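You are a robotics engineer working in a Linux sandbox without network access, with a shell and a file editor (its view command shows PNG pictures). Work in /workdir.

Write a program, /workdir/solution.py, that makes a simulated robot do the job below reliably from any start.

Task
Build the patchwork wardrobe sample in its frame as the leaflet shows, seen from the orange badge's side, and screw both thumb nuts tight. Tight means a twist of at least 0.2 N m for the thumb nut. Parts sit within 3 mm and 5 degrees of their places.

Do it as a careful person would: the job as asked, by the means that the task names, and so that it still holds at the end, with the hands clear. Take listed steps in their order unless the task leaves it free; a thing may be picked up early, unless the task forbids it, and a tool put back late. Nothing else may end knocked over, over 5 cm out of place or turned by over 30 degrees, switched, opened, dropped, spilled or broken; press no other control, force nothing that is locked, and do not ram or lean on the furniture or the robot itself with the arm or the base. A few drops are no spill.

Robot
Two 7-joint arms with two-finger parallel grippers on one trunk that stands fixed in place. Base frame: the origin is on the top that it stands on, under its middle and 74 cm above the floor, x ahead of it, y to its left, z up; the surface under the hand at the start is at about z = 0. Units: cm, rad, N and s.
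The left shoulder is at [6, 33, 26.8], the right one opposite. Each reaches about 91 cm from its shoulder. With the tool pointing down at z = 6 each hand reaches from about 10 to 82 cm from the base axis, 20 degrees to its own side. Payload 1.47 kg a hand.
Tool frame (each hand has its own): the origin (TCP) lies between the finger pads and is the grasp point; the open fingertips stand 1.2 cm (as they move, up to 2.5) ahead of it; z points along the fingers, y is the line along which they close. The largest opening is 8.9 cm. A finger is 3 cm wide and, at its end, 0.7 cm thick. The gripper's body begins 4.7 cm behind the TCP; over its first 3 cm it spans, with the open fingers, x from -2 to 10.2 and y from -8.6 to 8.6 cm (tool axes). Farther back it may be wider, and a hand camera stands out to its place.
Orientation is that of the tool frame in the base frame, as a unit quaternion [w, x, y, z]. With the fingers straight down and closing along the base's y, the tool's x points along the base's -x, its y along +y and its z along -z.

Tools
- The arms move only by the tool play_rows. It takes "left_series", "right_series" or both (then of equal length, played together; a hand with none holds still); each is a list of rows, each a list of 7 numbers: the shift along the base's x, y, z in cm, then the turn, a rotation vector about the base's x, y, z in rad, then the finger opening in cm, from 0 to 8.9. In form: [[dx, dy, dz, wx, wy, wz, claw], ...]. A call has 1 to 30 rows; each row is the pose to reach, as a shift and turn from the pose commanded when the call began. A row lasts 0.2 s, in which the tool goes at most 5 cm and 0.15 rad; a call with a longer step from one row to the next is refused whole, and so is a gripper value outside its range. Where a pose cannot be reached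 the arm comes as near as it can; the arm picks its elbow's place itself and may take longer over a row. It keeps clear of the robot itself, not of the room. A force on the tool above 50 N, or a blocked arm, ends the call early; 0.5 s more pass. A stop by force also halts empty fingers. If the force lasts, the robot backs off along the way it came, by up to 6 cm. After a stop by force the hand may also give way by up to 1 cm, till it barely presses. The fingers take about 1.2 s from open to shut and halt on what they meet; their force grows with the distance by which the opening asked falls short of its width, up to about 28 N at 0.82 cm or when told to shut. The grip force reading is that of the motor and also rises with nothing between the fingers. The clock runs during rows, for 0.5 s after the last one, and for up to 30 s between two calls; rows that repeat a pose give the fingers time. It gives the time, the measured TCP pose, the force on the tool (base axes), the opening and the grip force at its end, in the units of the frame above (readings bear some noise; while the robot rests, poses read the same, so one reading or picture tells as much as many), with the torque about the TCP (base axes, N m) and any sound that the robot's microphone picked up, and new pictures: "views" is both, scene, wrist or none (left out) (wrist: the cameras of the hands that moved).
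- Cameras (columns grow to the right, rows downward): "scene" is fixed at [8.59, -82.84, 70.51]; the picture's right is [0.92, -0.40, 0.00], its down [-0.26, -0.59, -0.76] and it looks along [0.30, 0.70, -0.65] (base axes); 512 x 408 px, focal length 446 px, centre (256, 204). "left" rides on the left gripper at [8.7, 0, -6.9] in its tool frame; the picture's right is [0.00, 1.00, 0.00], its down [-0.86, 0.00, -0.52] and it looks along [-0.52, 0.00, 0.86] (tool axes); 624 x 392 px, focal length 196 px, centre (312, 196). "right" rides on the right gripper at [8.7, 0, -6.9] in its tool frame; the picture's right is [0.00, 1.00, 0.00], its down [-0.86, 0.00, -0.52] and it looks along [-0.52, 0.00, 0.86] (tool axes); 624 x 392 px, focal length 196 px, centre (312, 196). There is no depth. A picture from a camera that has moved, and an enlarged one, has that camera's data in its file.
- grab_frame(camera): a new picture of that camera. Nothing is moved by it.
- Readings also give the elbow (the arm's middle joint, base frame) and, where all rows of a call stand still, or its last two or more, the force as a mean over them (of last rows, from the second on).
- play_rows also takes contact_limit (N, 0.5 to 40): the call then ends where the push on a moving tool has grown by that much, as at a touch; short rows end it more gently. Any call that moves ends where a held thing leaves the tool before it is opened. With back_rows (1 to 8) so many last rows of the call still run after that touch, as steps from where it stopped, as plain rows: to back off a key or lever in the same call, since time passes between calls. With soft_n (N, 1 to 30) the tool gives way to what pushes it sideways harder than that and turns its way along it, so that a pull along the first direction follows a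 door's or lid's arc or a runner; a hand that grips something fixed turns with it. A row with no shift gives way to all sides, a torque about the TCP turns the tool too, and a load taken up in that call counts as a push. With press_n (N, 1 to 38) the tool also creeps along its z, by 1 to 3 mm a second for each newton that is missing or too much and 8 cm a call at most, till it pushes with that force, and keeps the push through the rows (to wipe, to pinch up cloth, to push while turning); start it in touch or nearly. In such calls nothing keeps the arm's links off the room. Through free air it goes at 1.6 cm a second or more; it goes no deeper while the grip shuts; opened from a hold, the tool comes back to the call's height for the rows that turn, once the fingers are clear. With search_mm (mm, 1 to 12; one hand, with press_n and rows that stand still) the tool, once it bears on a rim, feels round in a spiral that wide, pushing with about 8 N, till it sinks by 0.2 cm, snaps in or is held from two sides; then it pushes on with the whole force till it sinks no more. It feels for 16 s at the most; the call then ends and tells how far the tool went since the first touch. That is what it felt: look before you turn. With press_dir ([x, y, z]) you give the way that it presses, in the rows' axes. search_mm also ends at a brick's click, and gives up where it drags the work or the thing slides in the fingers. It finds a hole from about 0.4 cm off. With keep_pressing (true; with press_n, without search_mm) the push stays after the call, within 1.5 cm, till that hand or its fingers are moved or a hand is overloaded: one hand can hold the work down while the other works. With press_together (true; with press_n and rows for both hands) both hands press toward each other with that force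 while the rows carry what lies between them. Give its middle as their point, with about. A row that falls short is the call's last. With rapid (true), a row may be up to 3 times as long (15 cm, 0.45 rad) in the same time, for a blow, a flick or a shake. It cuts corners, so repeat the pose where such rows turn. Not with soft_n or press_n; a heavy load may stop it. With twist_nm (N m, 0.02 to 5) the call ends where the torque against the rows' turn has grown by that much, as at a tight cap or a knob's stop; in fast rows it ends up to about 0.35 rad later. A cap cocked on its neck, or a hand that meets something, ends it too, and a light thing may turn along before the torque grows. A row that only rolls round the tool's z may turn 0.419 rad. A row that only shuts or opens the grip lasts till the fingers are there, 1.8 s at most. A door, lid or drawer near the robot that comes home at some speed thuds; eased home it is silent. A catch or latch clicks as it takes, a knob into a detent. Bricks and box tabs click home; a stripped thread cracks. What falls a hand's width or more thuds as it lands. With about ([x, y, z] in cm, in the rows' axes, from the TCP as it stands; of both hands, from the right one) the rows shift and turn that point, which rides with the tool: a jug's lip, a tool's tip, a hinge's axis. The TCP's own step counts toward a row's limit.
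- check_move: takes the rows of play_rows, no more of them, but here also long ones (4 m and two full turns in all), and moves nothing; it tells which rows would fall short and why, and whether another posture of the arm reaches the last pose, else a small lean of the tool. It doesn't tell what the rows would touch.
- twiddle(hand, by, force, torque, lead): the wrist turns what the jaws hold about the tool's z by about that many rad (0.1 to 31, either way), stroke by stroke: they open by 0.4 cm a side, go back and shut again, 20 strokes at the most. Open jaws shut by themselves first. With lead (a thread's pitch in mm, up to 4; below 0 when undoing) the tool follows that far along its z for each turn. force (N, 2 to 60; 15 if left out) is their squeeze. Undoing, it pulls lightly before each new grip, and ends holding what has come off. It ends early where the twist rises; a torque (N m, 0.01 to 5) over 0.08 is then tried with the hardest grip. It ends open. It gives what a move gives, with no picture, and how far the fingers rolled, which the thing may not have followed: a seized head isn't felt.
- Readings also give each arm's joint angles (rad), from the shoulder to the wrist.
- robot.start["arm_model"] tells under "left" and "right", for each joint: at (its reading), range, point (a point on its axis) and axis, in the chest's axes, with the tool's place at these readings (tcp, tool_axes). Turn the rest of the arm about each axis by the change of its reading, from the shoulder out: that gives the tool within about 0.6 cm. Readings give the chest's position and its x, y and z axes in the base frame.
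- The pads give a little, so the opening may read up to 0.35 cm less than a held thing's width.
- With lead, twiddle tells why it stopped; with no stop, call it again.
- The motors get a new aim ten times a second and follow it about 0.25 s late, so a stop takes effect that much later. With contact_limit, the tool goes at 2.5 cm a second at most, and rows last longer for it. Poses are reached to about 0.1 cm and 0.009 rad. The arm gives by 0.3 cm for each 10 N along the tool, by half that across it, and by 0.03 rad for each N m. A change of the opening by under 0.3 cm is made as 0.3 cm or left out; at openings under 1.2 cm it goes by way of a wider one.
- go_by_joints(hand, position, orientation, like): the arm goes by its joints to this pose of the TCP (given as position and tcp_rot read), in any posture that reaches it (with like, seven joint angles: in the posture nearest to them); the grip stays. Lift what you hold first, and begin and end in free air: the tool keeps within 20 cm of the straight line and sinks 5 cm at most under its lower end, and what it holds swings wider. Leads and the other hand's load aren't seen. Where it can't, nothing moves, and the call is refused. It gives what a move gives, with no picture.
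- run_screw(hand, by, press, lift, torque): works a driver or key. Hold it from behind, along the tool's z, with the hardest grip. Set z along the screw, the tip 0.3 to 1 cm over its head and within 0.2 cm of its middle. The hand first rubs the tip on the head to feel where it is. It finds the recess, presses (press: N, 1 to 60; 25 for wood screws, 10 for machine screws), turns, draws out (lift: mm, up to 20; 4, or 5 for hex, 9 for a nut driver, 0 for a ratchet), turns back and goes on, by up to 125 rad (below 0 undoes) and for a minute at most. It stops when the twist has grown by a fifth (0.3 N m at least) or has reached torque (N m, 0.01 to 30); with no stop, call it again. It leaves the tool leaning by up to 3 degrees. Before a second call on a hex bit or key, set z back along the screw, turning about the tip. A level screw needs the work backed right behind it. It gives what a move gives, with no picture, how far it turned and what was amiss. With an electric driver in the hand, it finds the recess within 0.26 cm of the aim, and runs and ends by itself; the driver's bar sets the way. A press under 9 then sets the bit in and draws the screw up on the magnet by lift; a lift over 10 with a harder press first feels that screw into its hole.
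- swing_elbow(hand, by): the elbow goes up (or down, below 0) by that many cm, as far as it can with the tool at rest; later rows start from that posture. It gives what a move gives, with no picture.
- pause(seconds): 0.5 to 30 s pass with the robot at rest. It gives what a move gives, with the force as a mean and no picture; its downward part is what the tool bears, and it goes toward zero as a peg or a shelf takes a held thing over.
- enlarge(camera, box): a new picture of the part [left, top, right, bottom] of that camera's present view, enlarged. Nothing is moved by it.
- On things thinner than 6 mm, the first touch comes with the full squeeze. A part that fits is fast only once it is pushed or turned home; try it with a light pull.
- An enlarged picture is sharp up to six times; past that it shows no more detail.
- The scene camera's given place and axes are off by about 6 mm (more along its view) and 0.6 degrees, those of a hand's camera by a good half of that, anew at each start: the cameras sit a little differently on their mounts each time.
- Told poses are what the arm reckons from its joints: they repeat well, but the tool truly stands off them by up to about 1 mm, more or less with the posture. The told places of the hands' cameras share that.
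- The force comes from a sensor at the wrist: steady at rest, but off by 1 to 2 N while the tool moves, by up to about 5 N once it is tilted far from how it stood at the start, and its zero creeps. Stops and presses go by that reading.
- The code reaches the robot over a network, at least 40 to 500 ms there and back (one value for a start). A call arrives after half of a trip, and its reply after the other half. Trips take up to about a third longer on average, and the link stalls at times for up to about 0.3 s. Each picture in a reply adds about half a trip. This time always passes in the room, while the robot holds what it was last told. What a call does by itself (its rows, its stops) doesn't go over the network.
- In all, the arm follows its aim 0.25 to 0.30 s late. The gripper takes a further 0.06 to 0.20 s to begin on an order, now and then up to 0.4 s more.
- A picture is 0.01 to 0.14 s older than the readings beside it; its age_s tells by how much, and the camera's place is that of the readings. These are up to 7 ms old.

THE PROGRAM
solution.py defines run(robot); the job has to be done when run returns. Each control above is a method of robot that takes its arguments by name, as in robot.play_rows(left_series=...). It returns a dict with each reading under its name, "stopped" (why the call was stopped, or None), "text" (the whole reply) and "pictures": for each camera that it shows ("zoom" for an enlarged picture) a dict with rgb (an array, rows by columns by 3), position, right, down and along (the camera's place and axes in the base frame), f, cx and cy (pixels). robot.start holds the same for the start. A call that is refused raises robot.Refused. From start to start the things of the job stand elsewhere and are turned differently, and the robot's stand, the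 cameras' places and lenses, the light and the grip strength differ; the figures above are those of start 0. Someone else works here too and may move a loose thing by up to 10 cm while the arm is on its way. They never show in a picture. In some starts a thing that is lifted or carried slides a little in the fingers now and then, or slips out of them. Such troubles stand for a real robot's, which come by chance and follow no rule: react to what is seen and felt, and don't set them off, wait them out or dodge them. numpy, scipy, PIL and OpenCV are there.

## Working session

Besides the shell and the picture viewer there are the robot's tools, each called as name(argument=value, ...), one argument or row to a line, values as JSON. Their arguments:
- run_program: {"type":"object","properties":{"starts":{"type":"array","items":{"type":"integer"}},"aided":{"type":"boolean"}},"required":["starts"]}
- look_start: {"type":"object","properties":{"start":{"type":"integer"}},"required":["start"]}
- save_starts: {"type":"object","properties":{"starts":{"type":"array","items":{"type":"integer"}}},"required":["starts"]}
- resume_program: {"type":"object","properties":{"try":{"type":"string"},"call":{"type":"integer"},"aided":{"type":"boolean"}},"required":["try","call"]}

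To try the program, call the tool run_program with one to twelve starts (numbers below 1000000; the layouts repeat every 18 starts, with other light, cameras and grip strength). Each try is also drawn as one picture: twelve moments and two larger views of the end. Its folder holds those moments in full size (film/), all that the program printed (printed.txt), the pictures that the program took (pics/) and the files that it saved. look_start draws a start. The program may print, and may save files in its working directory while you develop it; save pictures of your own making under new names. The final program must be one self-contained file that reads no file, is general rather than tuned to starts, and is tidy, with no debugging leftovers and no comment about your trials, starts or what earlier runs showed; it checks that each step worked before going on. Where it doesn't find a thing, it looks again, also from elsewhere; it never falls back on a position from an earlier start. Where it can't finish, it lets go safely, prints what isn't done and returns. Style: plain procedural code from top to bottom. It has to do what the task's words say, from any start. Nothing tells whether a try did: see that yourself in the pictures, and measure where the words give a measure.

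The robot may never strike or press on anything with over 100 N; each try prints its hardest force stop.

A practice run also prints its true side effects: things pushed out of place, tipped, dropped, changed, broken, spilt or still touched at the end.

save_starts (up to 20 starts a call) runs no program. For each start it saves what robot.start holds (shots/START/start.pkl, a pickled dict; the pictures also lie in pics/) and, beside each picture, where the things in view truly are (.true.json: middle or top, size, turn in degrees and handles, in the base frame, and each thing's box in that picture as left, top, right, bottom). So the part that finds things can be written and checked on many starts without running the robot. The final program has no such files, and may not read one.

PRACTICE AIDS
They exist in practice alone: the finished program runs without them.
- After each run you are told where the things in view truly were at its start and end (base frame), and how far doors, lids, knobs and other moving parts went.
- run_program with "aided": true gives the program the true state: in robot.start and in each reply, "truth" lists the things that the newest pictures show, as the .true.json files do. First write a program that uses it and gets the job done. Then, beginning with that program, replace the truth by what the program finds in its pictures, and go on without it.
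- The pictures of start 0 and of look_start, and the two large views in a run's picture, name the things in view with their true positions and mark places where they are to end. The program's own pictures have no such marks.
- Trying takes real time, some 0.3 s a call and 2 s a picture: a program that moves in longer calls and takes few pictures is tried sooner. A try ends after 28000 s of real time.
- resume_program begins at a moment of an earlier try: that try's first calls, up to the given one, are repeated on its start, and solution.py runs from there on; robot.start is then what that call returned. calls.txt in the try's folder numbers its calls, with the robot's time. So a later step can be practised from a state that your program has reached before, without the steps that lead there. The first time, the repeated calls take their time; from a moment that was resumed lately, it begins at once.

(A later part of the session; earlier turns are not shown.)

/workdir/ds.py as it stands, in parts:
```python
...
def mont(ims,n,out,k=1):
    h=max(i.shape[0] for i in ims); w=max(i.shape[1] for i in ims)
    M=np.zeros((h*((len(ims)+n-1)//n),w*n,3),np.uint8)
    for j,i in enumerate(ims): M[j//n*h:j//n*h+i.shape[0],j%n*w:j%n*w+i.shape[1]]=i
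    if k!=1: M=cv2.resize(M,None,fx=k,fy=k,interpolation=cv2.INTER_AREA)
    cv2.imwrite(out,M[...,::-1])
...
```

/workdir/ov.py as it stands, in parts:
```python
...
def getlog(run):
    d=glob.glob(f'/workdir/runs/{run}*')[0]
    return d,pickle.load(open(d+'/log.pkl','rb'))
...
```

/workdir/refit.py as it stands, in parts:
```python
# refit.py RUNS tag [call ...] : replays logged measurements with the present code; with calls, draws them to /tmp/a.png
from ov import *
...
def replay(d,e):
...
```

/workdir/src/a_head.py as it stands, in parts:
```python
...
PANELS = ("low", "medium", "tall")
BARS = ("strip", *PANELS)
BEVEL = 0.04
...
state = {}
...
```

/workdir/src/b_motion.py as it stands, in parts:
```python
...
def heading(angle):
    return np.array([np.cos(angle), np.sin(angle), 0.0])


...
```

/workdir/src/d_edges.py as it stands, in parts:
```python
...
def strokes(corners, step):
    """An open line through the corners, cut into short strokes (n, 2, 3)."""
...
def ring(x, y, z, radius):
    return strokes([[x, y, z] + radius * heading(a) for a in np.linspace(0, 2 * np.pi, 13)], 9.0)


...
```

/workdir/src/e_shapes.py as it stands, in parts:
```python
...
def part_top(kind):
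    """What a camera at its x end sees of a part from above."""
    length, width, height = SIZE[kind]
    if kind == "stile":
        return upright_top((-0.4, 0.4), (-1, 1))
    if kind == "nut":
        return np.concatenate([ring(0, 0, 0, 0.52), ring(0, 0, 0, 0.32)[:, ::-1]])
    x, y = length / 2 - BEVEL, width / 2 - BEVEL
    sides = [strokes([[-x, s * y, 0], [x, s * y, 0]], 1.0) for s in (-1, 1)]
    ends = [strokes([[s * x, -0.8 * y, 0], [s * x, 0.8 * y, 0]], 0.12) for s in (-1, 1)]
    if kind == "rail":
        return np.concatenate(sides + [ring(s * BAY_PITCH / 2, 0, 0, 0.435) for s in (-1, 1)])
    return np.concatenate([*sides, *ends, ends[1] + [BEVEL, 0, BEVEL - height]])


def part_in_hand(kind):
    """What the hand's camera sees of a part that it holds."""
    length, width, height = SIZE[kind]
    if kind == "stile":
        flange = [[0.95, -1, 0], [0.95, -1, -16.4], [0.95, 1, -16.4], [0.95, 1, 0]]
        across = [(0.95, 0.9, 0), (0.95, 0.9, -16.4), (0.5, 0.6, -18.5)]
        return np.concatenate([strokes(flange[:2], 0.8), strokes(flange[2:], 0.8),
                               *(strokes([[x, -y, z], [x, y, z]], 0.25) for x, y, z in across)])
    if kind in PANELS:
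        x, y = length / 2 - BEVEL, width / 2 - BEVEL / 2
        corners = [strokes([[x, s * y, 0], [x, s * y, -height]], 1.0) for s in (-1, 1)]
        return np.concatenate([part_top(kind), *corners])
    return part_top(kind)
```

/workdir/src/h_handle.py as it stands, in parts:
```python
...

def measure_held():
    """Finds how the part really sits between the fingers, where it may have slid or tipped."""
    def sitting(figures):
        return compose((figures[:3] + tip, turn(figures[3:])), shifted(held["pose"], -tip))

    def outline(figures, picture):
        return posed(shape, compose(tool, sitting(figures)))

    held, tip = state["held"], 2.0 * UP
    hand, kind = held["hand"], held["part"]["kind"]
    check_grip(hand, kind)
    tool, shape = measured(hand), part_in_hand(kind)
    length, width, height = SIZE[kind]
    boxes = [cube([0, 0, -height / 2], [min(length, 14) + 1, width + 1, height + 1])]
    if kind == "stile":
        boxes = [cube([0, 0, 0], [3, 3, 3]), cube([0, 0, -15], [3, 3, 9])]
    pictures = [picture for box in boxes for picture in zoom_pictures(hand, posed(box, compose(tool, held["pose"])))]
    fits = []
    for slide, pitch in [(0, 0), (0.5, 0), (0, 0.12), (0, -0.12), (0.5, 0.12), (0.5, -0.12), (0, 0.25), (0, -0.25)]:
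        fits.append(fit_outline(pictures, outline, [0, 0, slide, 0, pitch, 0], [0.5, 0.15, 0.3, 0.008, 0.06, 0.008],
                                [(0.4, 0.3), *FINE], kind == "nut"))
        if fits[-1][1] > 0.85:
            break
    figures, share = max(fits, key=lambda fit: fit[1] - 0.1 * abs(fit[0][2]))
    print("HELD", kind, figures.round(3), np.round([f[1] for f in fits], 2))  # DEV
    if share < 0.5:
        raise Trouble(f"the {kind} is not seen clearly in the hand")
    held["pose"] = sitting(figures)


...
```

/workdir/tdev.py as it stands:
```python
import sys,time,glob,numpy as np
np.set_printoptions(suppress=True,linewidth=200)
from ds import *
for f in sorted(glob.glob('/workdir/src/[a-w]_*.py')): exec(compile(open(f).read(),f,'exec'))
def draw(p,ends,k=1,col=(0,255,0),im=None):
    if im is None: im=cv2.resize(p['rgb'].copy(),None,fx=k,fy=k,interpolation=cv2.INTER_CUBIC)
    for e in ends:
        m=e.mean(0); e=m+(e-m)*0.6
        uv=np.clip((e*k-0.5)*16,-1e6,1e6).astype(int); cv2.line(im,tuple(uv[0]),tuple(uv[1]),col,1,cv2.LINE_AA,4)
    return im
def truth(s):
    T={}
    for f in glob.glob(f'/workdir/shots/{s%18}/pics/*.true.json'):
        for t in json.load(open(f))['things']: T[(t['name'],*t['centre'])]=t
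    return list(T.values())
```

run_program(
  starts=[26,22,32,30],
)

```text
start 26: the program ran to its end; ended at 1828 s after 786 calls; force stops 0; side effects: none; picture: runs/018_start26/film.png
truly, at the start (base frame, cm): grooved stile middle [43.2, 50.2, 10.6], turned -82.0 degrees; grooved stile middle [48.8, -28.8, 10.6], turned -100.0 degrees; tall panel middle [50.8, 39.7, 4.0], turned -86.0 degrees; trim strip middle [18.9, -0.4, 0.6], turned 8.0 degrees; medium panel middle [31.3, -28.4, 2.8], turned -78.0 degrees; trim strip middle [12.6, 19.7, 0.6], turned 114.0 degrees; low panel middle [10.6, -16.9, 1.4], turned 117.0 degrees; medium panel middle [46.0, 39.4, 2.8], turned -86.0 degrees; trim strip middle [20.5, -10.2, 0.6], turned 50.0 degrees; tall panel middle [40.7, -26.3, 4.0], turned -78.0 degrees; trim strip middle [58.9, 3.0, 0.6], turned -109.0 degrees; low panel middle [36.4, 38.8, 2.0], turned -86.0 degrees; medium panel middle [41.2, 39.1, 2.8], turned -86.0 degrees; trim strip middle [27.9, 1.0, 0.6], turned -90.0 degrees; low panel middle [20.8, 47.8, 1.4], turned 38.0 degrees; trim strip middle [20.9, 13.8, 0.6], turned -63.0 degrees
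truly, at the end (base frame, cm): grooved stile middle [40.5, 10.0, 11.6], turned -90.0 degrees; grooved stile middle [40.5, -1.9, 11.6], turned -90.0 degrees; tall panel middle [40.6, 16.0, 7.4], turned -90.0 degrees; trim strip middle [40.5, -7.9, 9.0], turned 90.0 degrees; medium panel middle [40.5, 16.0, 14.2], turned -90.0 degrees; trim strip middle [40.6, 16.0, 17.0], turned 90.0 degrees; low panel middle [40.5, 15.9, 19.0], turned 90.0 degrees; medium panel middle [40.6, 4.0, 6.2], turned -90.0 degrees; trim strip middle [40.6, 4.0, 9.0], turned 90.0 degrees; tall panel middle [40.5, 4.0, 13.0], turned -90.0 degrees; trim strip middle [40.6, 15.9, 11.4], turned 90.0 degrees; low panel middle [40.5, 4.0, 19.0], turned -90.0 degrees; medium panel middle [40.5, -7.9, 6.2], turned 90.0 degrees; trim strip middle [40.6, -7.9, 13.0], turned -90.0 degrees; low panel middle [40.5, -7.9, 11.0], turned 90.0 degrees; trim strip middle [40.5, 4.0, 17.0], turned -90.0 degrees
lse 1283.4
PART low [-0.01  0.04  0.01  0.  ] [0.95 0.74] table
  down 0.04 [-0.02  0.01] [-0.1, -0.1, -0.4] None
HELD low [-0.113 -0.111  0.158 -0.001 -0.017 -0.001] [0.88]
FRAME [0.09 0.04] 1.0
  dip [-0.2, 0.1, -0.6] None
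  level [0.1, 0.0, -0.8] None
  down -0.11 [-0.   -0.03] [-0.6, 0.0, 2.7] None
SEATED -0.01 1.0
call 676 PLAN ('rail', 'metal', 0) left [32.5  1.8  1.3] 3.6 False 1322.8
PART rail [ 0.08 -0.14  0.01  0.  ] [0.98] table
  down -0.02 [ 0.02 -0.01] [0.0, -0.3, -0.7] None
HELD rail [ 0.062  0.089 -0.189  0.     0.029  0.   ] [1.]
FRAME [ 0.09 -0.04] 1.0
  feel [0. 0. 0.] 0.2 [-0.2, 0.1, -3.4]
SEATED -0.06 1.0
call 696 PLAN ('nut', 'black', -1) right [27.  15.1  1.6] 0.8 False 1367.9
PART nut [0.13 0.1  0.02 0.  ] [1.] table
  down -0.01 [ 0.04 -0.01] [0.0, 0.1, -0.9] None
HELD nut [ 0.168 -0.113 -0.284 -0.    -0.004 -0.   ] [1.]
FRAME [-0.02 -0.05] 1.0
  feel [0. 0. 0.] 1.15 [0.1, -0.6, -0.4]
  feel [0.11 0.   0.  ] 1.14 [0.3, -0.7, -0.7]
  feel [0.06 0.1  0.  ] 0.23 [3.5, 1.1, -1.4]
  twiddle None [ 40.53 -13.91  25.16] , 0.0, 0.0], [0.0, 1.0, 0.0], [0.0, 0.0, 1.0]]
fingers rolled: 19.373
strokes: 7
  twiddle None [ 40.54 -13.87  25.02] , 0.0, 0.0], [0.0, 1.0, 0.0], [0.0, 0.0, 1.0]]
fingers rolled: 15.708
strokes: 6
  twiddle the twist at the wrist rose to the torque asked for [ 40.56 -13.82  25.03] d: 2.566
strokes: 3
stopped: the twist at the wrist rose to the torque asked for
call 727 PLAN ('nut', 'black', 1) right [ 19.  -32.7   1.6] 1.8 True 1572.4
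PART nut [ 0.08 -0.1   0.01 -0.  ] [1.] table
  down -0.0 [-0.03 -0.03] [0.3, -0.9, -0.8] None
HELD nut [-0.021 -0.057  0.014  0.     0.012 -0.   ] [0.96]
  down 0.0 [-0.01  0.05] [0.4, -0.3, -0.8] stopped in row 11 (right hand): the force on the tool changed by as mu
call 757 PLAN ('nut', 'black', 1) left [23.  -2.9  1.6] 0.8 False 1620.4
PART nut [0.14 0.14 0.02 0.  ] [1.] table
  down 0.01 [-0.02 -0.01] [0.2, -0.3, -0.3] None
HELD nut [ 0.259  0.    -0.269  0.    -0.003  0.   ] [1.]
FRAME [-0.04  0.02] 1.0
  feel [0. 0. 0.] 1.19 [0.0, -0.3, 0.1]
  feel [0.11 0.   0.  ] 0.3 [5.7, -2.2, -2.6]
  twiddle None [40.46 21.86 25.02] .0, 0.0, 0.0], [0.0, 1.0, 0.0], [0.0, 0.0, 1.0]]
fingers rolled: 18.5
strokes: 7
  twiddle None [40.54 21.81 24.8 ] , 0.0, 0.0], [0.0, 1.0, 0.0], [0.0, 0.0, 1.0]]
fingers rolled: 15.708
strokes: 6
  twiddle the twist at the wrist rose to the torque asked for [40.51 21.87 24.66] led: 3.7
strokes: 4
stopped: the twist at the wrist rose to the torque asked for
left []

start 22: the program ran to its end; ended at 443 s after 340 calls; force stops 0; side effects: none; picture: runs/018_start22/film.png
truly, at the start (base frame, cm): grooved stile middle [33.6, 34.6, 10.6], turned -102.0 degrees; grooved stile middle [47.9, -48.9, 10.6], turned -91.0 degrees; tall panel middle [44.2, 23.9, 4.0], turned -91.0 degrees; trim strip middle [24.0, 4.6, 0.6], turned 170.0 degrees; medium panel middle [35.0, -33.8, 2.8], turned -96.0 degrees; trim strip middle [23.9, -15.1, 0.6], turned -107.0 degrees; low panel middle [32.9, -59.7, 1.4], turned -150.0 degrees; medium panel middle [39.4, 24.0, 2.8], turned -91.0 degrees; trim strip middle [17.7, -16.7, 0.6], turned 103.0 degrees; tall panel middle [44.6, -34.8, 4.0], turned -96.0 degrees; trim strip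 middle [28.8, -4.5, 0.6], turned -96.0 degrees; low panel middle [25.3, 43.5, 1.4], turned 24.0 degrees; medium panel middle [34.6, 24.1, 2.8], turned -91.0 degrees; trim strip middle [18.9, 18.4, 0.6], turned -65.0 degrees; low panel middle [52.8, 21.3, 1.4], turned -93.0 degrees; trim strip middle [21.8, -35.0, 0.6], turned -131.0 degrees
truly, at the end (base frame, cm): grooved stile middle [24.9, -0.1, 1.7], turned -88.0 degrees; grooved stile middle [40.5, -11.9, 11.6], turned -90.0 degrees; tall panel middle [44.2, 23.9, 4.0], turned -91.0 degrees; trim strip middle [24.0, 4.6, 0.6], turned 170.0 degrees; medium panel middle [35.0, -33.8, 2.8], turned -96.0 degrees; trim strip middle [23.9, -15.1, 0.6], turned -107.0 degrees; low panel middle [32.9, -59.7, 1.4], turned -150.0 degrees; medium panel middle [39.4, 24.0, 2.8], turned -91.0 degrees; trim strip middle [17.7, -16.7, 0.6], turned 103.0 degrees; tall panel middle [44.6, -34.8, 4.0], turned -96.0 degrees; trim strip middle [29.2, -4.4, 0.6], turned -98.0 degrees; low panel middle [25.3, 43.5, 1.4], turned 24.0 degrees; medium panel middle [34.6, 24.1, 2.8], turned -91.0 degrees; trim strip middle [18.9, 18.4, 0.6], turned -65.0 degrees; low panel middle [52.8, 21.3, 1.4], turned -93.0 degrees; trim strip middle [21.8, -35.0, 0.6], turned -131.0 degrees
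.043  0.192  0.004  0.04  -0.   ] [0.86]
FRAME [0.04 0.03] 0.6
  feel [0. 0. 0.] 2.02 [-0.4, -0.3, 0.9]
  feel [0.13 0.   0.  ] -0.17 [-0.6, -0.4, 2.5]
FRAME [-0.06  0.05] 0.97
call 117 PLAN ('stile', 'metal', 1) left [33.5 34.7 19.4] 0.8 False 169.4
PART stile [ 0.   -0.05  0.01  1.61] [0.41 1.  ] stand
call 121 PLAN ('stile', 'metal', 1) left [33.5 34.6 19.4] 0.8 False 174.9
PART stile [-0.02  0.06  0.    0.  ] [0.97 0.38] stand
  down -0.03 [0.03 0.  ] [0.2, 0.1, 0.1] None
HELD stile [-0.264 -0.059  0.21  -0.004  0.047  0.   ] [0.86]
FRAME [ 0.04 -0.03] 0.6
  feel [0. 0. 0.] 1.99 [0.1, 0.0, 0.3]
  feel [0.13 0.   0.  ] 2.0 [0.1, 0.0, 0.4]
  feel [0.07 0.11 0.  ] 1.99 [0.1, 0.1, 0.2]
  feel [-0.06  0.11  0.  ] 2.0 [0.3, -0.1, 0.2]
  feel [-0.13  0.    0.  ] 2.0 [0.0, 0.0, 0.3]
  feel [-0.07 -0.11  0.  ] 1.98 [0.1, 0.0, 0.5]
  feel [ 0.07 -0.11  0.  ] 1.97 [0.2, 0.0, 0.2]
  feel [0.23 0.   0.  ] 1.98 [0.0, 0.0, 0.3]
  feel [0.19 0.14 0.  ] 1.99 [0.0, 0.0, 0.3]
  feel [0.07 0.22 0.  ] 1.98 [-0.1, 0.1, 0.3]
  feel [-0.07  0.22  0.  ] 1.98 [-0.1, 0.0, 0.5]
  feel [-0.19  0.14  0.  ] 1.98 [0.2, 0.0, 0.3]
  feel [-0.23  0.    0.  ] 1.99 [0.2, 0.2, 0.2]
  feel [-0.19 -0.14  0.  ] 1.99 [0.0, 0.0, 0.2]
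  feel [-0.07 -0.22  0.  ] 1.94 [0.1, 0.0, 0.5]
  feel [ 0.07 -0.22  0.  ] 1.96 [0.1, 0.1, 0.3]
  feel [ 0.19 -0.14  0.  ] 1.96 [-0.1, 0.0, 0.5]
Mishap: the stile did not go home
HELD stile [-0.016 -0.026 -0.142  0.007 -0.024 -0.   ] [0.8  0.8  0.49 0.8  0.43 0.61 0.53 0.49]
  down -0.1 [0.01 0.05] [-0.1, 0.1, 0.3] stopped in row 12 (left hand): the force on the tool changed by as muc
call 217 PLAN ('stile', 'metal', 1) left [14.  -1.1 18.6] 0.7 False 299.7
PART stile [-0.94 -0.22 -0.    1.56] [0.18 0.38] stand
Mishap: the stile is not where it was seen
SURVEY missing [('stile', 'metal')] [('medium', 0.42), ('nut', 0.37), ('nut', 0.36)]
call 279 Mishap: no part for the next step was found in reach
SURVEY missing [('stile', 'metal')] [('nut', 0.4), ('medium', 0.37), ('nut', 0.36)]
call 337 Mishap: no part for the next step was found in reach
left [('stile', 'metal', 1), ('tall', 'dark', 1), ('medium', 'red', 0), ('medium', 'white', -1), ('strip', 'brass', 1), ('strip', 'brass', 0), ('strip', 'brass', -1), ('medium', 'brown', 1), ('tall', 'white', 0), ('low', 'brown', -1), ('strip', 'brass', 1), ('strip', 'brass', 0), ('strip', 'brass', -1), ('low', 'white', 1), ('low', 'dark', 0), ('tall', 'red', -1), ('rail', 'metal', 0), ('nut', 'black', 1), ('nut', 'black', -1)]

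start 32: the program ran to its end; ended at 1668 s after 769 calls; force stops 0; side effects: none; picture: runs/018_start32/film.png
truly, at the start (base frame, cm): grooved stile middle [42.4, 41.0, 10.6], turned -97.0 degrees; grooved stile middle [40.4, -47.8, 10.6], turned -101.0 degrees; tall panel middle [42.8, 28.9, 4.0], turned -87.0 degrees; trim strip middle [23.9, 15.0, 0.6], turned -80.0 degrees; medium panel middle [22.7, -31.8, 2.8], turned -89.0 degrees; trim strip middle [18.4, 1.7, 0.6], turned 52.0 degrees; low panel middle [44.5, -34.1, 1.4], turned 41.0 degrees; medium panel middle [38.0, 28.7, 2.8], turned -87.0 degrees; trim strip middle [14.5, -22.3, 0.6], turned 24.0 degrees; tall panel middle [32.3, -31.6, 4.0], turned -89.0 degrees; trim strip middle [52.3, -2.4, 0.6], turned 90.0 degrees; low panel middle [30.4, 46.4, 1.4], turned 176.0 degrees; medium panel middle [33.2, 28.4, 2.8], turned -87.0 degrees; trim strip middle [14.4, 12.3, 0.6], turned -40.0 degrees; low panel middle [17.8, 43.0, 1.4], turned 89.0 degrees; trim strip middle [9.8, -7.9, 0.6], turned -163.0 degrees
truly, at the end (base frame, cm): grooved stile middle [40.5, 5.0, 11.6], turned -90.0 degrees; grooved stile middle [40.5, -6.9, 11.6], turned -90.0 degrees; tall panel middle [40.6, 11.0, 7.4], turned 90.0 degrees; trim strip middle [40.5, 11.0, 11.4], turned -90.0 degrees; medium panel middle [40.6, 11.0, 14.2], turned 90.0 degrees; trim strip middle [40.6, -12.9, 9.0], turned 90.0 degrees; low panel middle [40.5, 11.0, 19.0], turned 90.0 degrees; medium panel middle [40.6, -1.0, 6.2], turned -90.0 degrees; trim strip middle [40.6, -12.9, 13.0], turned 90.0 degrees; tall panel middle [40.6, -1.0, 13.0], turned -90.0 degrees; trim strip middle [40.6, 11.0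, 17.0], turned -90.0 degrees; low panel middle [40.6, -1.0, 19.0], turned 90.0 degrees; medium panel middle [40.5, -13.0, 6.2], turned 90.0 degrees; trim strip middle [40.5, -1.0, 9.0], turned -90.0 degrees; low panel middle [40.6, -13.0, 11.0], turned 90.0 degrees; trim strip middle [40.6, -1.0, 17.0], turned -90.0 degrees
1.0 False 1170.5
PART rail [-0.06 -0.04  0.03  0.  ] [1.] table
  down -0.04 [0.03 0.05] [1.5, -1.1, -1.2] None
HELD rail [ 0.074 -0.007 -0.226 -0.001  0.024 -0.003] [0.98]
FRAME [ 0.03 -0.05] 0.97
  feel [0. 0. 0.] 1.09 [0.8, 1.5, -4.5]
  feel [0.13 0.   0.  ] 2.25 [0.5, 2.5, -4.3]
  feel [0.07 0.11 0.  ] 1.66 [0.6, -0.8, -3.4]
  feel [-0.06  0.11  0.  ] 0.25 [1.2, -1.3, -3.2]
SEATED -0.14 1.0
call 666 PLAN ('nut', 'black', 1) left [33.  51.2  1.6] 0.9 False 1227.7
PART nut [ 0.03 -0.07  0.02  0.  ] [1.] table
  down 0.01 [0. 0.] [-0.4, 0.0, 0.0] None
HELD nut [ 0.164 -0.073 -0.286 -0.    -0.003  0.   ] [1.]
FRAME [-0.06 -0.02] 0.92
  feel [0. 0. 0.] 1.19 [-0.5, 0.0, 0.3]
  feel [0.11 0.   0.  ] 1.11 [-0.6, -0.3, -0.3]
  feel [0.06 0.1  0.  ] 1.21 [-0.8, 0.1, 0.4]
  feel [-0.05  0.1   0.  ] 1.22 [-0.7, 0.2, 0.3]
  feel [-0.11  0.    0.  ] 1.21 [-0.6, 0.1, 0.3]
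  feel [-0.06 -0.1   0.  ] 1.2 [-0.8, 0.0, 0.4]
  feel [ 0.06 -0.1   0.  ] 1.2 [0.1, 0.4, 0.0]
  feel [0.2 0.  0. ] 0.32 [2.9, -1.8, 0.2]
  twiddle None [40.58 16.88 25.16] .0, 0.0, 0.0], [0.0, 1.0, 0.0], [0.0, 0.0, 1.0]]
fingers rolled: 18.5
strokes: 7
  twiddle None [40.46 16.92 24.94] , 0.0, 0.0], [0.0, 1.0, 0.0], [0.0, 0.0, 1.0]]
fingers rolled: 15.708
strokes: 6
  twiddle the twist at the wrist rose to the torque asked for [40.44 16.91 24.94] d: 3.857
strokes: 4
stopped: the twist at the wrist rose to the torque asked for
call 714 PLAN ('nut', 'black', -1) right [ 26.  -44.5   1.6] 1.7 False 1448.7
PART nut [ 0.03 -0.18  0.02  0.  ] [1.] table
  down -0.07 [-0.   -0.04] [1.0, -1.3, -0.9] None
HELD nut [ 0.152  0.06  -0.328  0.    -0.007  0.   ] [1.]
FRAME [-0.06 -0.07] 1.0
  feel [0. 0. 0.] 1.17 [1.0, -1.5, -1.0]
  feel [0.11 0.   0.  ] 1.16 [1.3, -1.5, -1.3]
  feel [0.06 0.1  0.  ] 1.15 [1.0, -1.1, -1.0]
  feel [-0.05  0.1   0.  ] 1.14 [0.9, -1.5, -0.9]
  feel [-0.11  0.    0.  ] 1.14 [0.8, -1.4, -0.8]
  feel [-0.06 -0.1   0.  ] 1.13 [0.4, -1.4, -0.4]
  feel [ 0.06 -0.1   0.  ] 1.14 [1.0, -1.6, -0.9]
  feel [0.2 0.  0. ] 1.09 [1.8, 0.9, -0.4]
  feel [0.16 0.12 0.  ] 0.25 [4.7, -1.9, -0.8]
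  twiddle None [ 40.55 -18.93  25.11] , 0.0, 0.0], [0.0, 1.0, 0.0], [0.0, 0.0, 1.0]]
fingers rolled: 19.373
strokes: 7
  twiddle None [ 40.45 -18.88  24.82] , 0.0, 0.0], [0.0, 1.0, 0.0], [0.0, 0.0, 1.0]]
fingers rolled: 15.708
strokes: 6
  twiddle the twist at the wrist rose to the torque asked for [ 40.49 -18.93  24.72] d: 2.566
strokes: 3
stopped: the twist at the wrist rose to the torque asked for
left []

start 30: the program ran to its end; ended at 1613 s after 778 calls; force stops 0; side effects: none; picture: runs/018_start30/film.png
truly, at the start (base frame, cm): grooved stile middle [37.4, 51.7, 10.6], turned -89.0 degrees; grooved stile middle [41.0, -31.6, 10.6], turned -100.0 degrees; tall panel middle [36.5, 41.3, 4.0], turned -92.0 degrees; trim strip middle [9.5, 16.6, 0.6], turned -89.0 degrees; medium panel middle [19.4, -21.6, 2.8], turned -75.0 degrees; trim strip middle [51.8, 2.5, 0.6], turned 71.0 degrees; low panel middle [34.5, -20.4, 1.4], turned 95.0 degrees; medium panel middle [31.7, 41.5, 2.8], turned -92.0 degrees; trim strip middle [12.9, 4.2, 0.6], turned 58.0 degrees; tall panel middle [28.6, -19.1, 4.0], turned -75.0 degrees; trim strip middle [14.8, 20.3, 0.6], turned -80.0 degrees; low panel middle [46.3, 46.1, 1.4], turned 121.0 degrees; medium panel middle [26.9, 41.6, 2.8], turned -92.0 degrees; trim strip middle [18.6, 7.8, 0.6], turned -91.0 degrees; low panel middle [54.5, 17.6, 1.4], turned 68.0 degrees; trim strip middle [22.6, 5.4, 0.6], turned -98.0 degrees
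truly, at the end (base frame, cm): grooved stile middle [35.5, 15.0, 11.6], turned -90.0 degrees; grooved stile middle [35.5, 3.1, 11.6], turned -90.0 degrees; tall panel middle [35.6, 21.0, 7.4], turned 90.0 degrees; trim strip middle [35.6, 9.0, 17.0], turned 90.0 degrees; medium panel middle [35.6, 21.0, 14.2], turned -90.0 degrees; trim strip middle [35.6, 9.0, 9.0], turned 90.0 degrees; low panel middle [35.6, 20.9, 19.0], turned 90.0 degrees; medium panel middle [35.6, 9.0, 6.2], turned -90.0 degrees; trim strip middle [35.5, -2.9, 9.0], turned 90.0 degrees; tall panel middle [35.6, 9.0, 13.0], turned -90.0 degrees; trim strip middle [35.5, 21.0, 17.0], turned -90.0 degrees; low panel middle [35.6, 9.0, 19.0], turned 90.0 degrees; medium panel middle [35.6, -2.9, 6.2], turned -90.0 degrees; trim strip middle [35.6, 20.9, 11.4], turned 90.0 degrees; low panel middle [35.5, -3.0, 11.0], turned 90.0 degrees; trim strip middle [35.5, -3.0, 13.0], turned -90.0 degrees
 1.0]]
head pan, tilt: [0.169, 1.089]
fingers rolled: 16.406
strokes: 6
  twiddle the twist at the wrist rose to the torque asked for [35.48 -8.83 24.8 ] d: 3.299
strokes: 4
stopped: the twist at the wrist rose to the torque asked for
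call 642 PLAN ('nut', 'black', 1) left [19.8 52.   1.6] 1.6 False 1289.9
PART nut [-0.03  0.07  0.02 -0.  ] [1.] table
  down -0.01 [ 0.01 -0.04] [-0.1, 0.1, 0.6] None
HELD nut [ 0.177 -0.007 -0.255 -0.     0.009 -0.   ] [1.]
FRAME [-0.06 -0.04] 1.0
  feel [0. 0. 0.] 1.16 [-0.7, 0.7, 1.0]
  feel [0.11 0.   0.  ] 1.16 [0.5, 0.3, 0.4]
  feel [0.06 0.1  0.  ] 1.13 [0.0, 0.1, 0.7]
  feel [-0.05  0.1   0.  ] 1.13 [0.0, 0.5, 0.9]
  feel [-0.11  0.    0.  ] 1.16 [-0.4, 0.8, 0.9]
  feel [-0.06 -0.1   0.  ] 1.14 [-0.2, 0.6, 1.0]
  feel [ 0.06 -0.1   0.  ] 1.14 [0.2, 0.1, 0.6]
  feel [0.2 0.  0. ] 1.14 [0.0, 0.4, 0.8]
  feel [0.16 0.12 0.  ] 1.14 [-0.2, 0.6, 0.7]
  feel [0.06 0.19 0.  ] 1.14 [0.2, 0.3, 0.7]
  feel [-0.06  0.19  0.  ] 1.13 [-0.2, 0.5, 1.1]
  feel [-0.16  0.12  0.  ] 1.13 [-0.5, 0.8, 1.1]
  feel [-0.2  0.   0. ] 1.15 [0.0, 0.7, 0.8]
  feel [-0.16 -0.12  0.  ] 1.14 [0.2, 0.5, 0.9]
  feel [-0.06 -0.19  0.  ] 1.13 [-0.7, 0.5, 0.9]
  feel [ 0.06 -0.19  0.  ] 1.14 [0.0, 0.4, 0.6]
  feel [ 0.16 -0.12  0.  ] 1.04 [0.1, 0.7, 0.1]
Mishap: the nut did not go home
HELD nut [ 0.061 -0.053 -0.097 -0.     0.018 -0.   ] [1.]
  down 0.32 [ 0.03 -0.05] [-0.1, 0.5, 0.8] stopped in row 8 (left hand): the force on the tool changed by as much
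call 724 PLAN ('nut', 'black', 1) left [17.  -7.   1.6] 0.8 False 1388.0
PART nut [-0.3  -0.01  0.02 -0.  ] [1.] table
  down 0.01 [0.01 0.01] [0.1, 0.4, 0.8] None
HELD nut [ 0.26  -0.066 -0.249 -0.     0.005  0.   ] [1.]
FRAME [-0.03 -0.02] 1.0
  feel [0. 0. 0.] 1.14 [-0.2, 0.2, 0.3]
  feel [0.11 0.   0.  ] 1.16 [-0.1, 0.7, 0.4]
  feel [0.06 0.1  0.  ] 1.16 [-0.3, 0.5, 1.1]
  feel [-0.05  0.1   0.  ] 1.15 [0.0, 0.3, 0.4]
  feel [-0.11  0.    0.  ] 1.15 [-0.2, 0.4, 0.7]
  feel [-0.06 -0.1   0.  ] 1.14 [-0.2, 0.3, 0.7]
  feel [ 0.06 -0.1   0.  ] 1.13 [-0.9, 0.3, 1.2]
  feel [0.2 0.  0. ] 0.26 [1.0, 0.2, 1.1]
  twiddle None [35.57 26.9  25.08] 0.0, 0.0, 1.0]]
head pan, tilt: [0.169, 1.089]
fingers rolled: 19.722
strokes: 7
  twiddle None [35.55 26.81 24.96] 0.0, 0.0, 1.0]]
head pan, tilt: [0.169, 1.089]
fingers rolled: 15.708
strokes: 6
  twiddle the twist at the wrist rose to the torque asked for [35.57 26.93 24.97] d: 2.129
strokes: 3
stopped: the twist at the wrist rose to the torque asked for
left []
```

```bash
cd /workdir
ls runs/018_start26/film; python3 refit.py 018 held | grep -i "stile\|rail\|nut" | cut -c1-120
```

```text
00_0s.png
01_53s.png
02_98s.png
03_175s.png
04_281s.png
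05_393s.png
06_618s.png
07_802s.png
08_992s.png
09_1221s.png
10_1477s.png
11_1828s.png
_start22 103 HELD stile [-0.172  0.043  0.192  0.004  0.04  -0.   ] [0.86]
_start22 129 HELD stile [-0.264 -0.059  0.21  -0.004  0.047  0.   ] [0.86]
_start22 211 HELD stile [-0.016 -0.026 -0.142  0.007 -0.024 -0.   ] [0.8  0.8  0.49 0.8  0.43 0.61 0.53 0.49]
_start26 104 HELD stile [-0.161  0.048  0.053 -0.     0.024  0.001] [0.88]
_start26 125 HELD stile [-0.097 -0.106  0.128 -0.003  0.027  0.   ] [1.]
_start26 685 HELD rail [ 0.062  0.089 -0.189  0.     0.029  0.   ] [1.]
_start26 707 HELD nut [ 0.168 -0.113 -0.284 -0.    -0.004 -0.   ] [1.]
_start26 752 HELD nut [-0.021 -0.057  0.014  0.     0.012 -0.   ] [0.96]
_start26 768 HELD nut [ 0.259  0.    -0.269  0.    -0.003  0.   ] [1.]
_start30 104 HELD stile [-0.122 -0.043 -0.087 -0.003  0.014  0.001] [0.9]
_start30 127 HELD stile [-0.066  0.051 -0.001  0.002  0.011  0.001] [0.96]
_start30 558 HELD rail [ 0.138 -0.016 -0.174 -0.001  0.022 -0.001] [1.]
_start30 598 HELD nut [ 0.245  0.034 -0.213  0.     0.     0.   ] [1.]
_start30 651 HELD nut [ 0.177 -0.007 -0.255 -0.     0.009 -0.   ] [1.]
_start30 719 HELD nut [ 0.061 -0.053 -0.097 -0.     0.018 -0.   ] [1.]
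_start30 732 HELD nut [ 0.26  -0.066 -0.249 -0.     0.005  0.   ] [1.]
_start32 111 HELD stile [-0.233  0.066  0.191  0.007  0.044 -0.001] [0.86]
_start32 137 HELD stile [-0.237 -0.089  0.063 -0.002  0.052 -0.   ] [0.84 0.84 0.71 0.82 0.69 0.69 0.67 0.28]
_start32 213 HELD stile [ 0.153 -0.019 -0.305  0.009 -0.075 -0.001] [0.82 0.61 0.41 0.86]
_start32 227 HELD stile [-0.13  -0.07  -0.04  -0.005  0.028  0.   ] [0.88]
_start32 639 HELD rail [ 0.074 -0.007 -0.226 -0.001  0.024 -0.003] [0.98]
_start32 676 HELD nut [ 0.164 -0.073 -0.286 -0.    -0.003  0.   ] [1.]
_start32 723 HELD nut [ 0.152  0.06  -0.328  0.    -0.007  0.   ] [1.]
```

View /workdir/runs/018_start26/film.png

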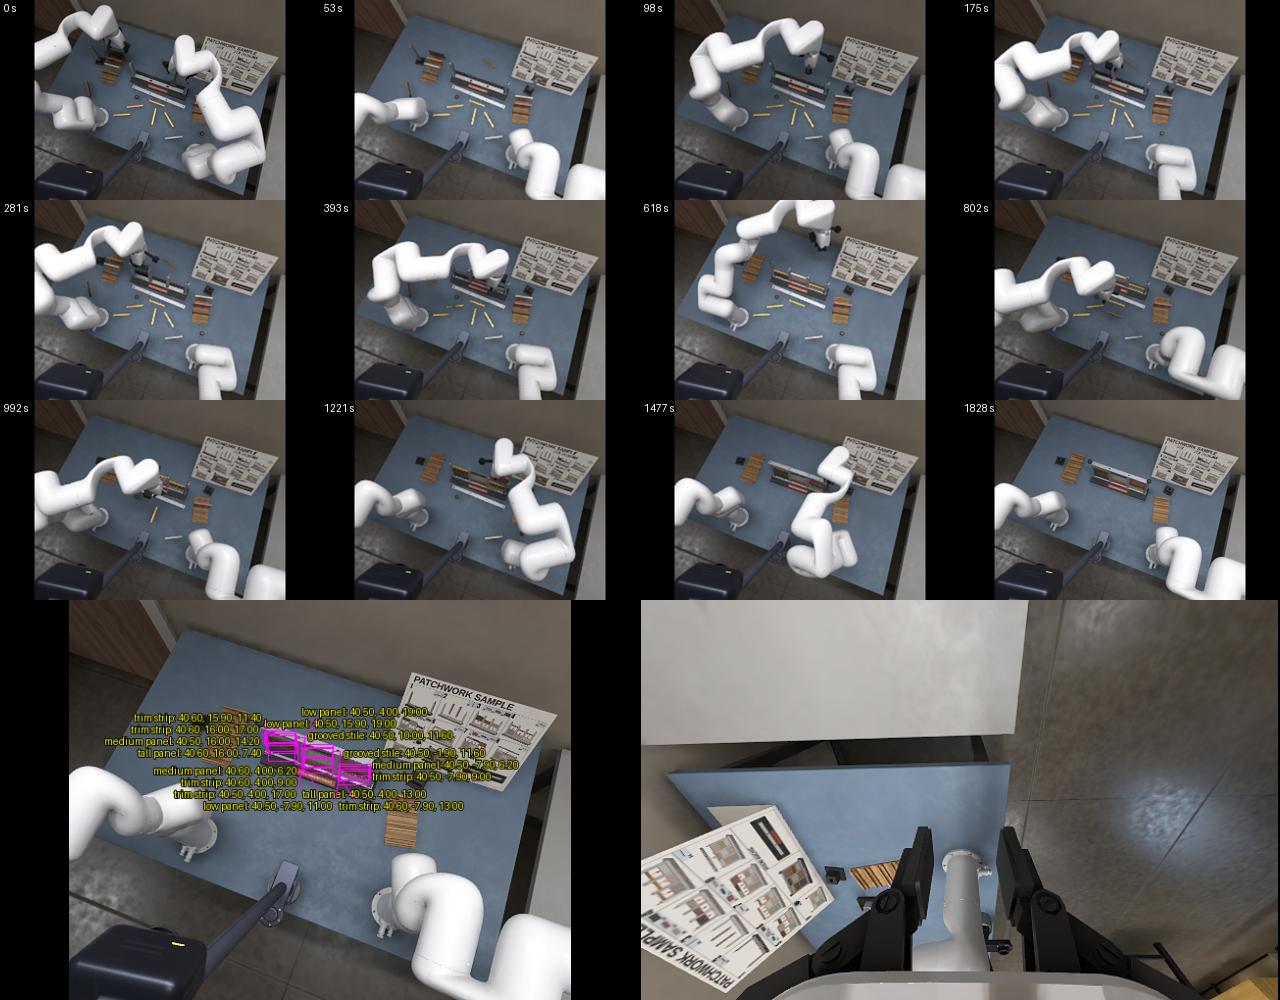

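```bash
cd /workdir; cat > t18.py <<'E'
from refit import *
ims=[]
for run,c in (('018_start26',707),('018_start30',651),('018_start26',685),('018_start22',129),('018_start32',111)):
    d,L=getlog(run); e=[e for e in L if e['call']==c and e['tag']=='measure_held'][0]
    share,views=replay(d,e)
    for p,f in views:
        p['rgb']=(255*(p['rgb']/255.)**.6).astype(np.uint8)
        k=state['held']['part']['kind']
        im=draw(p,f,2); y=0
        if k=='nut': im=im[200:600,424:824]
        elif k=='rail': im=draw(p,f,4)[:400,1048:1448]
        else: im=im[(250 if len(ims)%2 else 100):,424:824][:400]
        ims.append(im)
mont(ims,4,'/tmp/a.png',.9)
E
python3 t18.py
```

```text
HELD nut [ 0.168 -0.113 -0.284 -0.    -0.004 -0.   ] [1.]
HELD nut [ 0.177 -0.007 -0.255 -0.     0.009 -0.   ] [1.]
HELD rail [ 0.062  0.089 -0.189  0.     0.029  0.   ] [1.]
HELD stile [-0.264 -0.059  0.21  -0.004  0.047  0.   ] [0.86]
HELD stile [-0.233  0.066  0.191  0.007  0.044 -0.001] [0.86]
```

View /tmp/a.png

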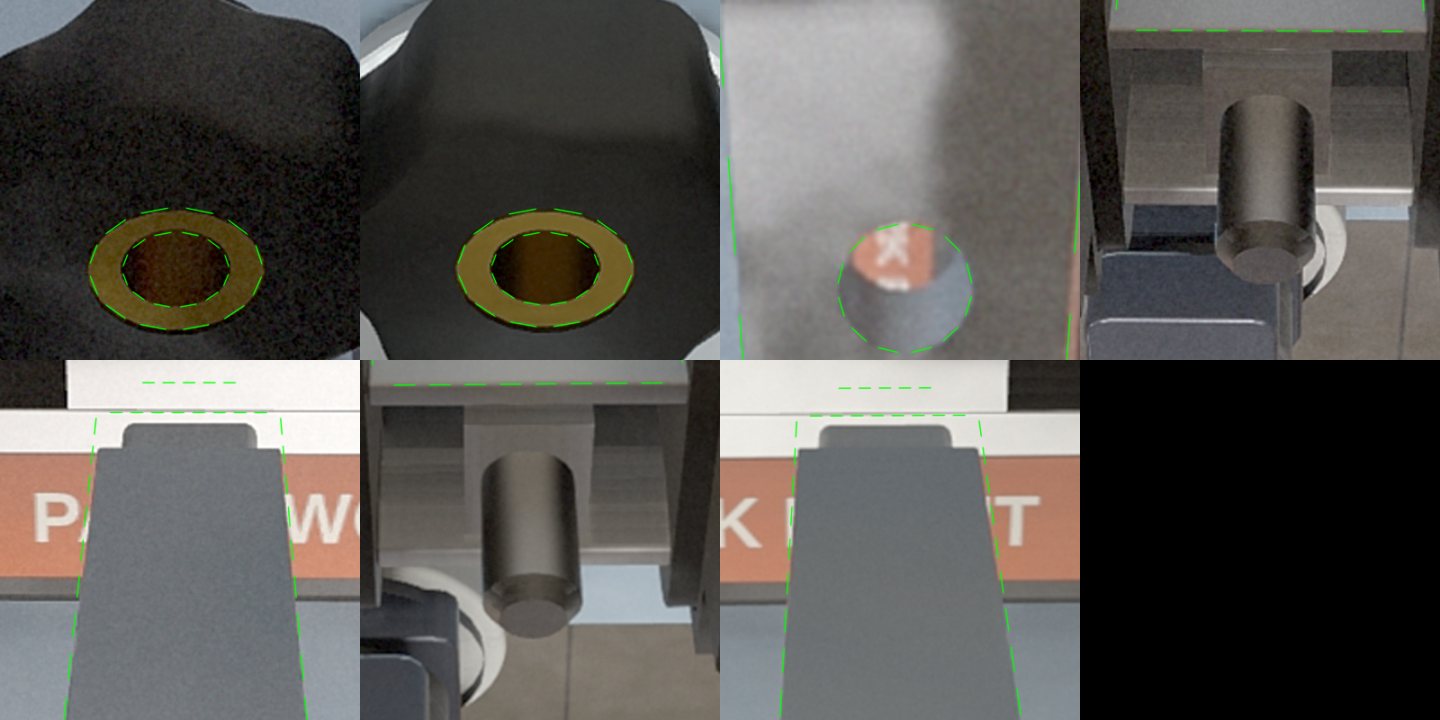

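```bash
cd /workdir; python3 - <<'E'
s=open('src/d_edges.py').read()
s=s.replace('''    return strokes([[x, y, z] + radius * heading(a) for a in np.linspace(0, 2 * np.pi, 13)], 9.0)''',
'''    """Twelve strokes that touch a level circle, anticlockwise from above."""
    corners = [[x, y, z] + radius / np.cos(np.pi / 12) * heading(a) for a in np.linspace(0, 2 * np.pi, 13)]
    return strokes(corners, np.pi * radius)''')
open('src/d_edges.py','w').write(s)
s=open('src/e_shapes.py').read()
a=s.index('        flange = [[0.95'); b=s.index("    if kind in PANELS:")
s=s[:a]+'''        half = np.concatenate([strokes([[0.95, 1, 0], [0.95, 1, -16.4]], 1.2),
                               strokes([[0.95, 0.8, -16.4], [0.95, 0.98, -16.4]], 0.06),
                               strokes([[0.5, 0, -18.5], [0.5, 0.6, -18.5]], 0.15),
                               strokes([[0.5, 0.75, -17.9], [0.5, 0.75, -18.3]], 0.2),
                               strokes([[0, 0.3, 0.1], [0, 0.3, 0.8]], 0.25),
                               *(strokes([[x, 0.4, 0], [x, 0.95, 0]], 0.2) for x in (0.95, 0.75, -0.75, -0.95))])
        return np.concatenate([half, half * [1, -1, 1]])
'''+s[b:]
s=s.replace('''    x, y = length / 2 - BEVEL, width / 2 - BEVEL
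    sides''','''    x, y = np.array([length, width]) / 2 - BEVEL * (kind in BARS)
    sides''')
open('src/e_shapes.py','w').write(s)
E
python3 refit.py 018 held > /tmp/o1; grep -i "stile\|rail\|nut" /tmp/o1 | cut -c1-120; for k in strip low medium tall; do grep "HELD $k" /tmp/o1 | sed 's/.*HELD [a-z]* \[//; s/\] \[/ /; s/\]//' | awk -v k=$k '{n++; for(i=1;i<=7;i++){s[i]+=$i; q[i]+=$i*$i}} END{printf "%s n=%d",k,n; for(i=1;i<=7;i++) printf "  %.3f±%.3f",s[i]/n,sqrt(q[i]/n-(s[i]/n)^2); print ""}'; done; grep -h -B3 -A3 Mishap runs/018_start32/printed.txt runs/018_start26/printed.txt | cut -c1-150
```

```text
_start22 103 HELD stile [-0.008  0.05  -0.047  0.005  0.007 -0.001] [1.]
_start22 129 HELD stile [-0.074 -0.07  -0.048 -0.006  0.008  0.001] [1.]
_start22 211 HELD stile [ 0.22  -0.019 -0.263  0.008 -0.059 -0.   ] [0.93]
_start26 104 HELD stile [-0.053  0.045 -0.09   0.     0.003  0.001] [0.97]
_start26 125 HELD stile [ 0.024 -0.108 -0.03  -0.004  0.005 -0.001] [1.]
_start26 685 HELD rail [-0.071  0.09   0.024  0.001  0.006  0.001] [1.]
_start26 707 HELD nut [-0.025 -0.107 -0.1   -0.     0.008  0.   ] [1.]
_start26 752 HELD nut [-0.064 -0.051  0.054  0.     0.018 -0.   ] [0.92]
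_start26 768 HELD nut [ 0.069  0.002 -0.085  0.     0.011  0.   ] [1.]
_start30 104 HELD stile [ 0.006 -0.043 -0.078 -0.003  0.003  0.001] [0.99]
_start30 127 HELD stile [-0.027  0.049 -0.039  0.002  0.009  0.002] [0.94]
_start30 558 HELD rail [ 0.02  -0.006  0.034 -0.    -0.001  0.001] [0.98]
_start30 598 HELD nut [ 0.066  0.044 -0.027  0.     0.014  0.   ] [1.]
_start30 651 HELD nut [-0.023 -0.006 -0.077 -0.     0.02   0.   ] [1.]
_start30 719 HELD nut [-0.134 -0.052  0.077 -0.     0.029 -0.   ] [1.]
_start30 732 HELD nut [ 0.056 -0.065 -0.068 -0.     0.017  0.   ] [1.]
_start32 111 HELD stile [-0.052  0.066 -0.069  0.006  0.008 -0.001] [0.97]
_start32 137 HELD stile [-0.048 -0.099 -0.052 -0.004  0.017  0.001] [0.91]
_start32 213 HELD stile [ 0.182 -0.021 -0.19   0.009 -0.079 -0.001] [0.99]
_start32 227 HELD stile [-0.029 -0.08  -0.046 -0.006  0.006  0.002] [0.83 1.  ]
_start32 639 HELD rail [-0.059  0.002 -0.009 -0.    -0.    -0.002] [0.98]
_start32 676 HELD nut [-0.021 -0.07  -0.099 -0.     0.011  0.   ] [1.]
_start32 723 HELD nut [-0.028  0.066 -0.144  0.     0.008  0.   ] [1.]
strip n=22  -0.018±0.123  -0.023±0.079  0.046±0.116  -0.000±0.001  0.002±0.032  -0.001±0.003  0.975±0.050
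low n=12  -0.074±0.134  0.020±0.086  0.124±0.258  0.000±0.003  -0.006±0.010  0.000±0.002  0.923±0.064
medium n=10  -0.064±0.054  -0.033±0.087  -0.005±0.059  -0.004±0.006  -0.003±0.008  0.002±0.002  0.921±0.049
tall n=9  0.024±0.117  -0.006±0.084  -0.037±0.079  -0.002±0.006  -0.009±0.005  0.000±0.002  0.946±0.036
  feel [-0.07 -0.22  0.  ] 2.07 [-0.1, 0.4, 0.1]
  feel [ 0.07 -0.22  0.  ] 2.05 [-0.1, 0.3, 0.0]
  feel [ 0.19 -0.14  0.  ] 2.05 [-0.2, 0.6, 0.1]
Mishap: the stile did not go home
HELD stile [ 0.153 -0.019 -0.305  0.009 -0.075 -0.001] [0.82 0.61 0.41 0.86]
  down 0.19 [-0.04  0.02] [-0.2, 0.4, 0.2] stopped in row 9 (left hand): the force on the tool changed by as much
call 219 PLAN ('stile', 'metal', 1) left [ 20.  -11.   18.6] 0.7 False 318.8
--
  down -0.02 [ 0.04 -0.02] [-1.1, -2.3, 3.3] None
SEATED -0.07 0.91
call 291 PLAN ('medium', 'brown', 1) left [ 31.2 -28.2   5. ] 2.4 False 607.7
Mishap: the left hand did not get to [ 31. -29.  15.]: the arm fell short
SURVEY missing [] [('nut', 0.4), ('medium', 0.38), ('nut', 0.36)]
call 355 PLAN ('medium', 'brown', 1) left [ 31.2 -28.4   5. ] 2.4 False 696.8
PART medium [ 0.14  0.04 -0.03  0.01] [0.84 1.  ] rack
--
call 482 PLAN ('strip', 'brass', 1) left [20.   0.1  1.2] 1.0 False 984.2
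PART strip [ 0.13 -0.07 -0.04  0.  ] [0.98] table
  down 0.02 [ 0.02 -0.01] [-0.4, -0.4, -0.3] None
Mishap: the strip is not in the fingers
SURVEY missing [] [('low', 0.46), ('nut', 0.38), ('nut', 0.32)]
call 553 PLAN ('strip', 'brass', 1) left [19.5  5.6  1.2] 1.2 False 1084.0
PART strip [ 0.15 -0.14 -0.05 -0.01] [0.98] table
```

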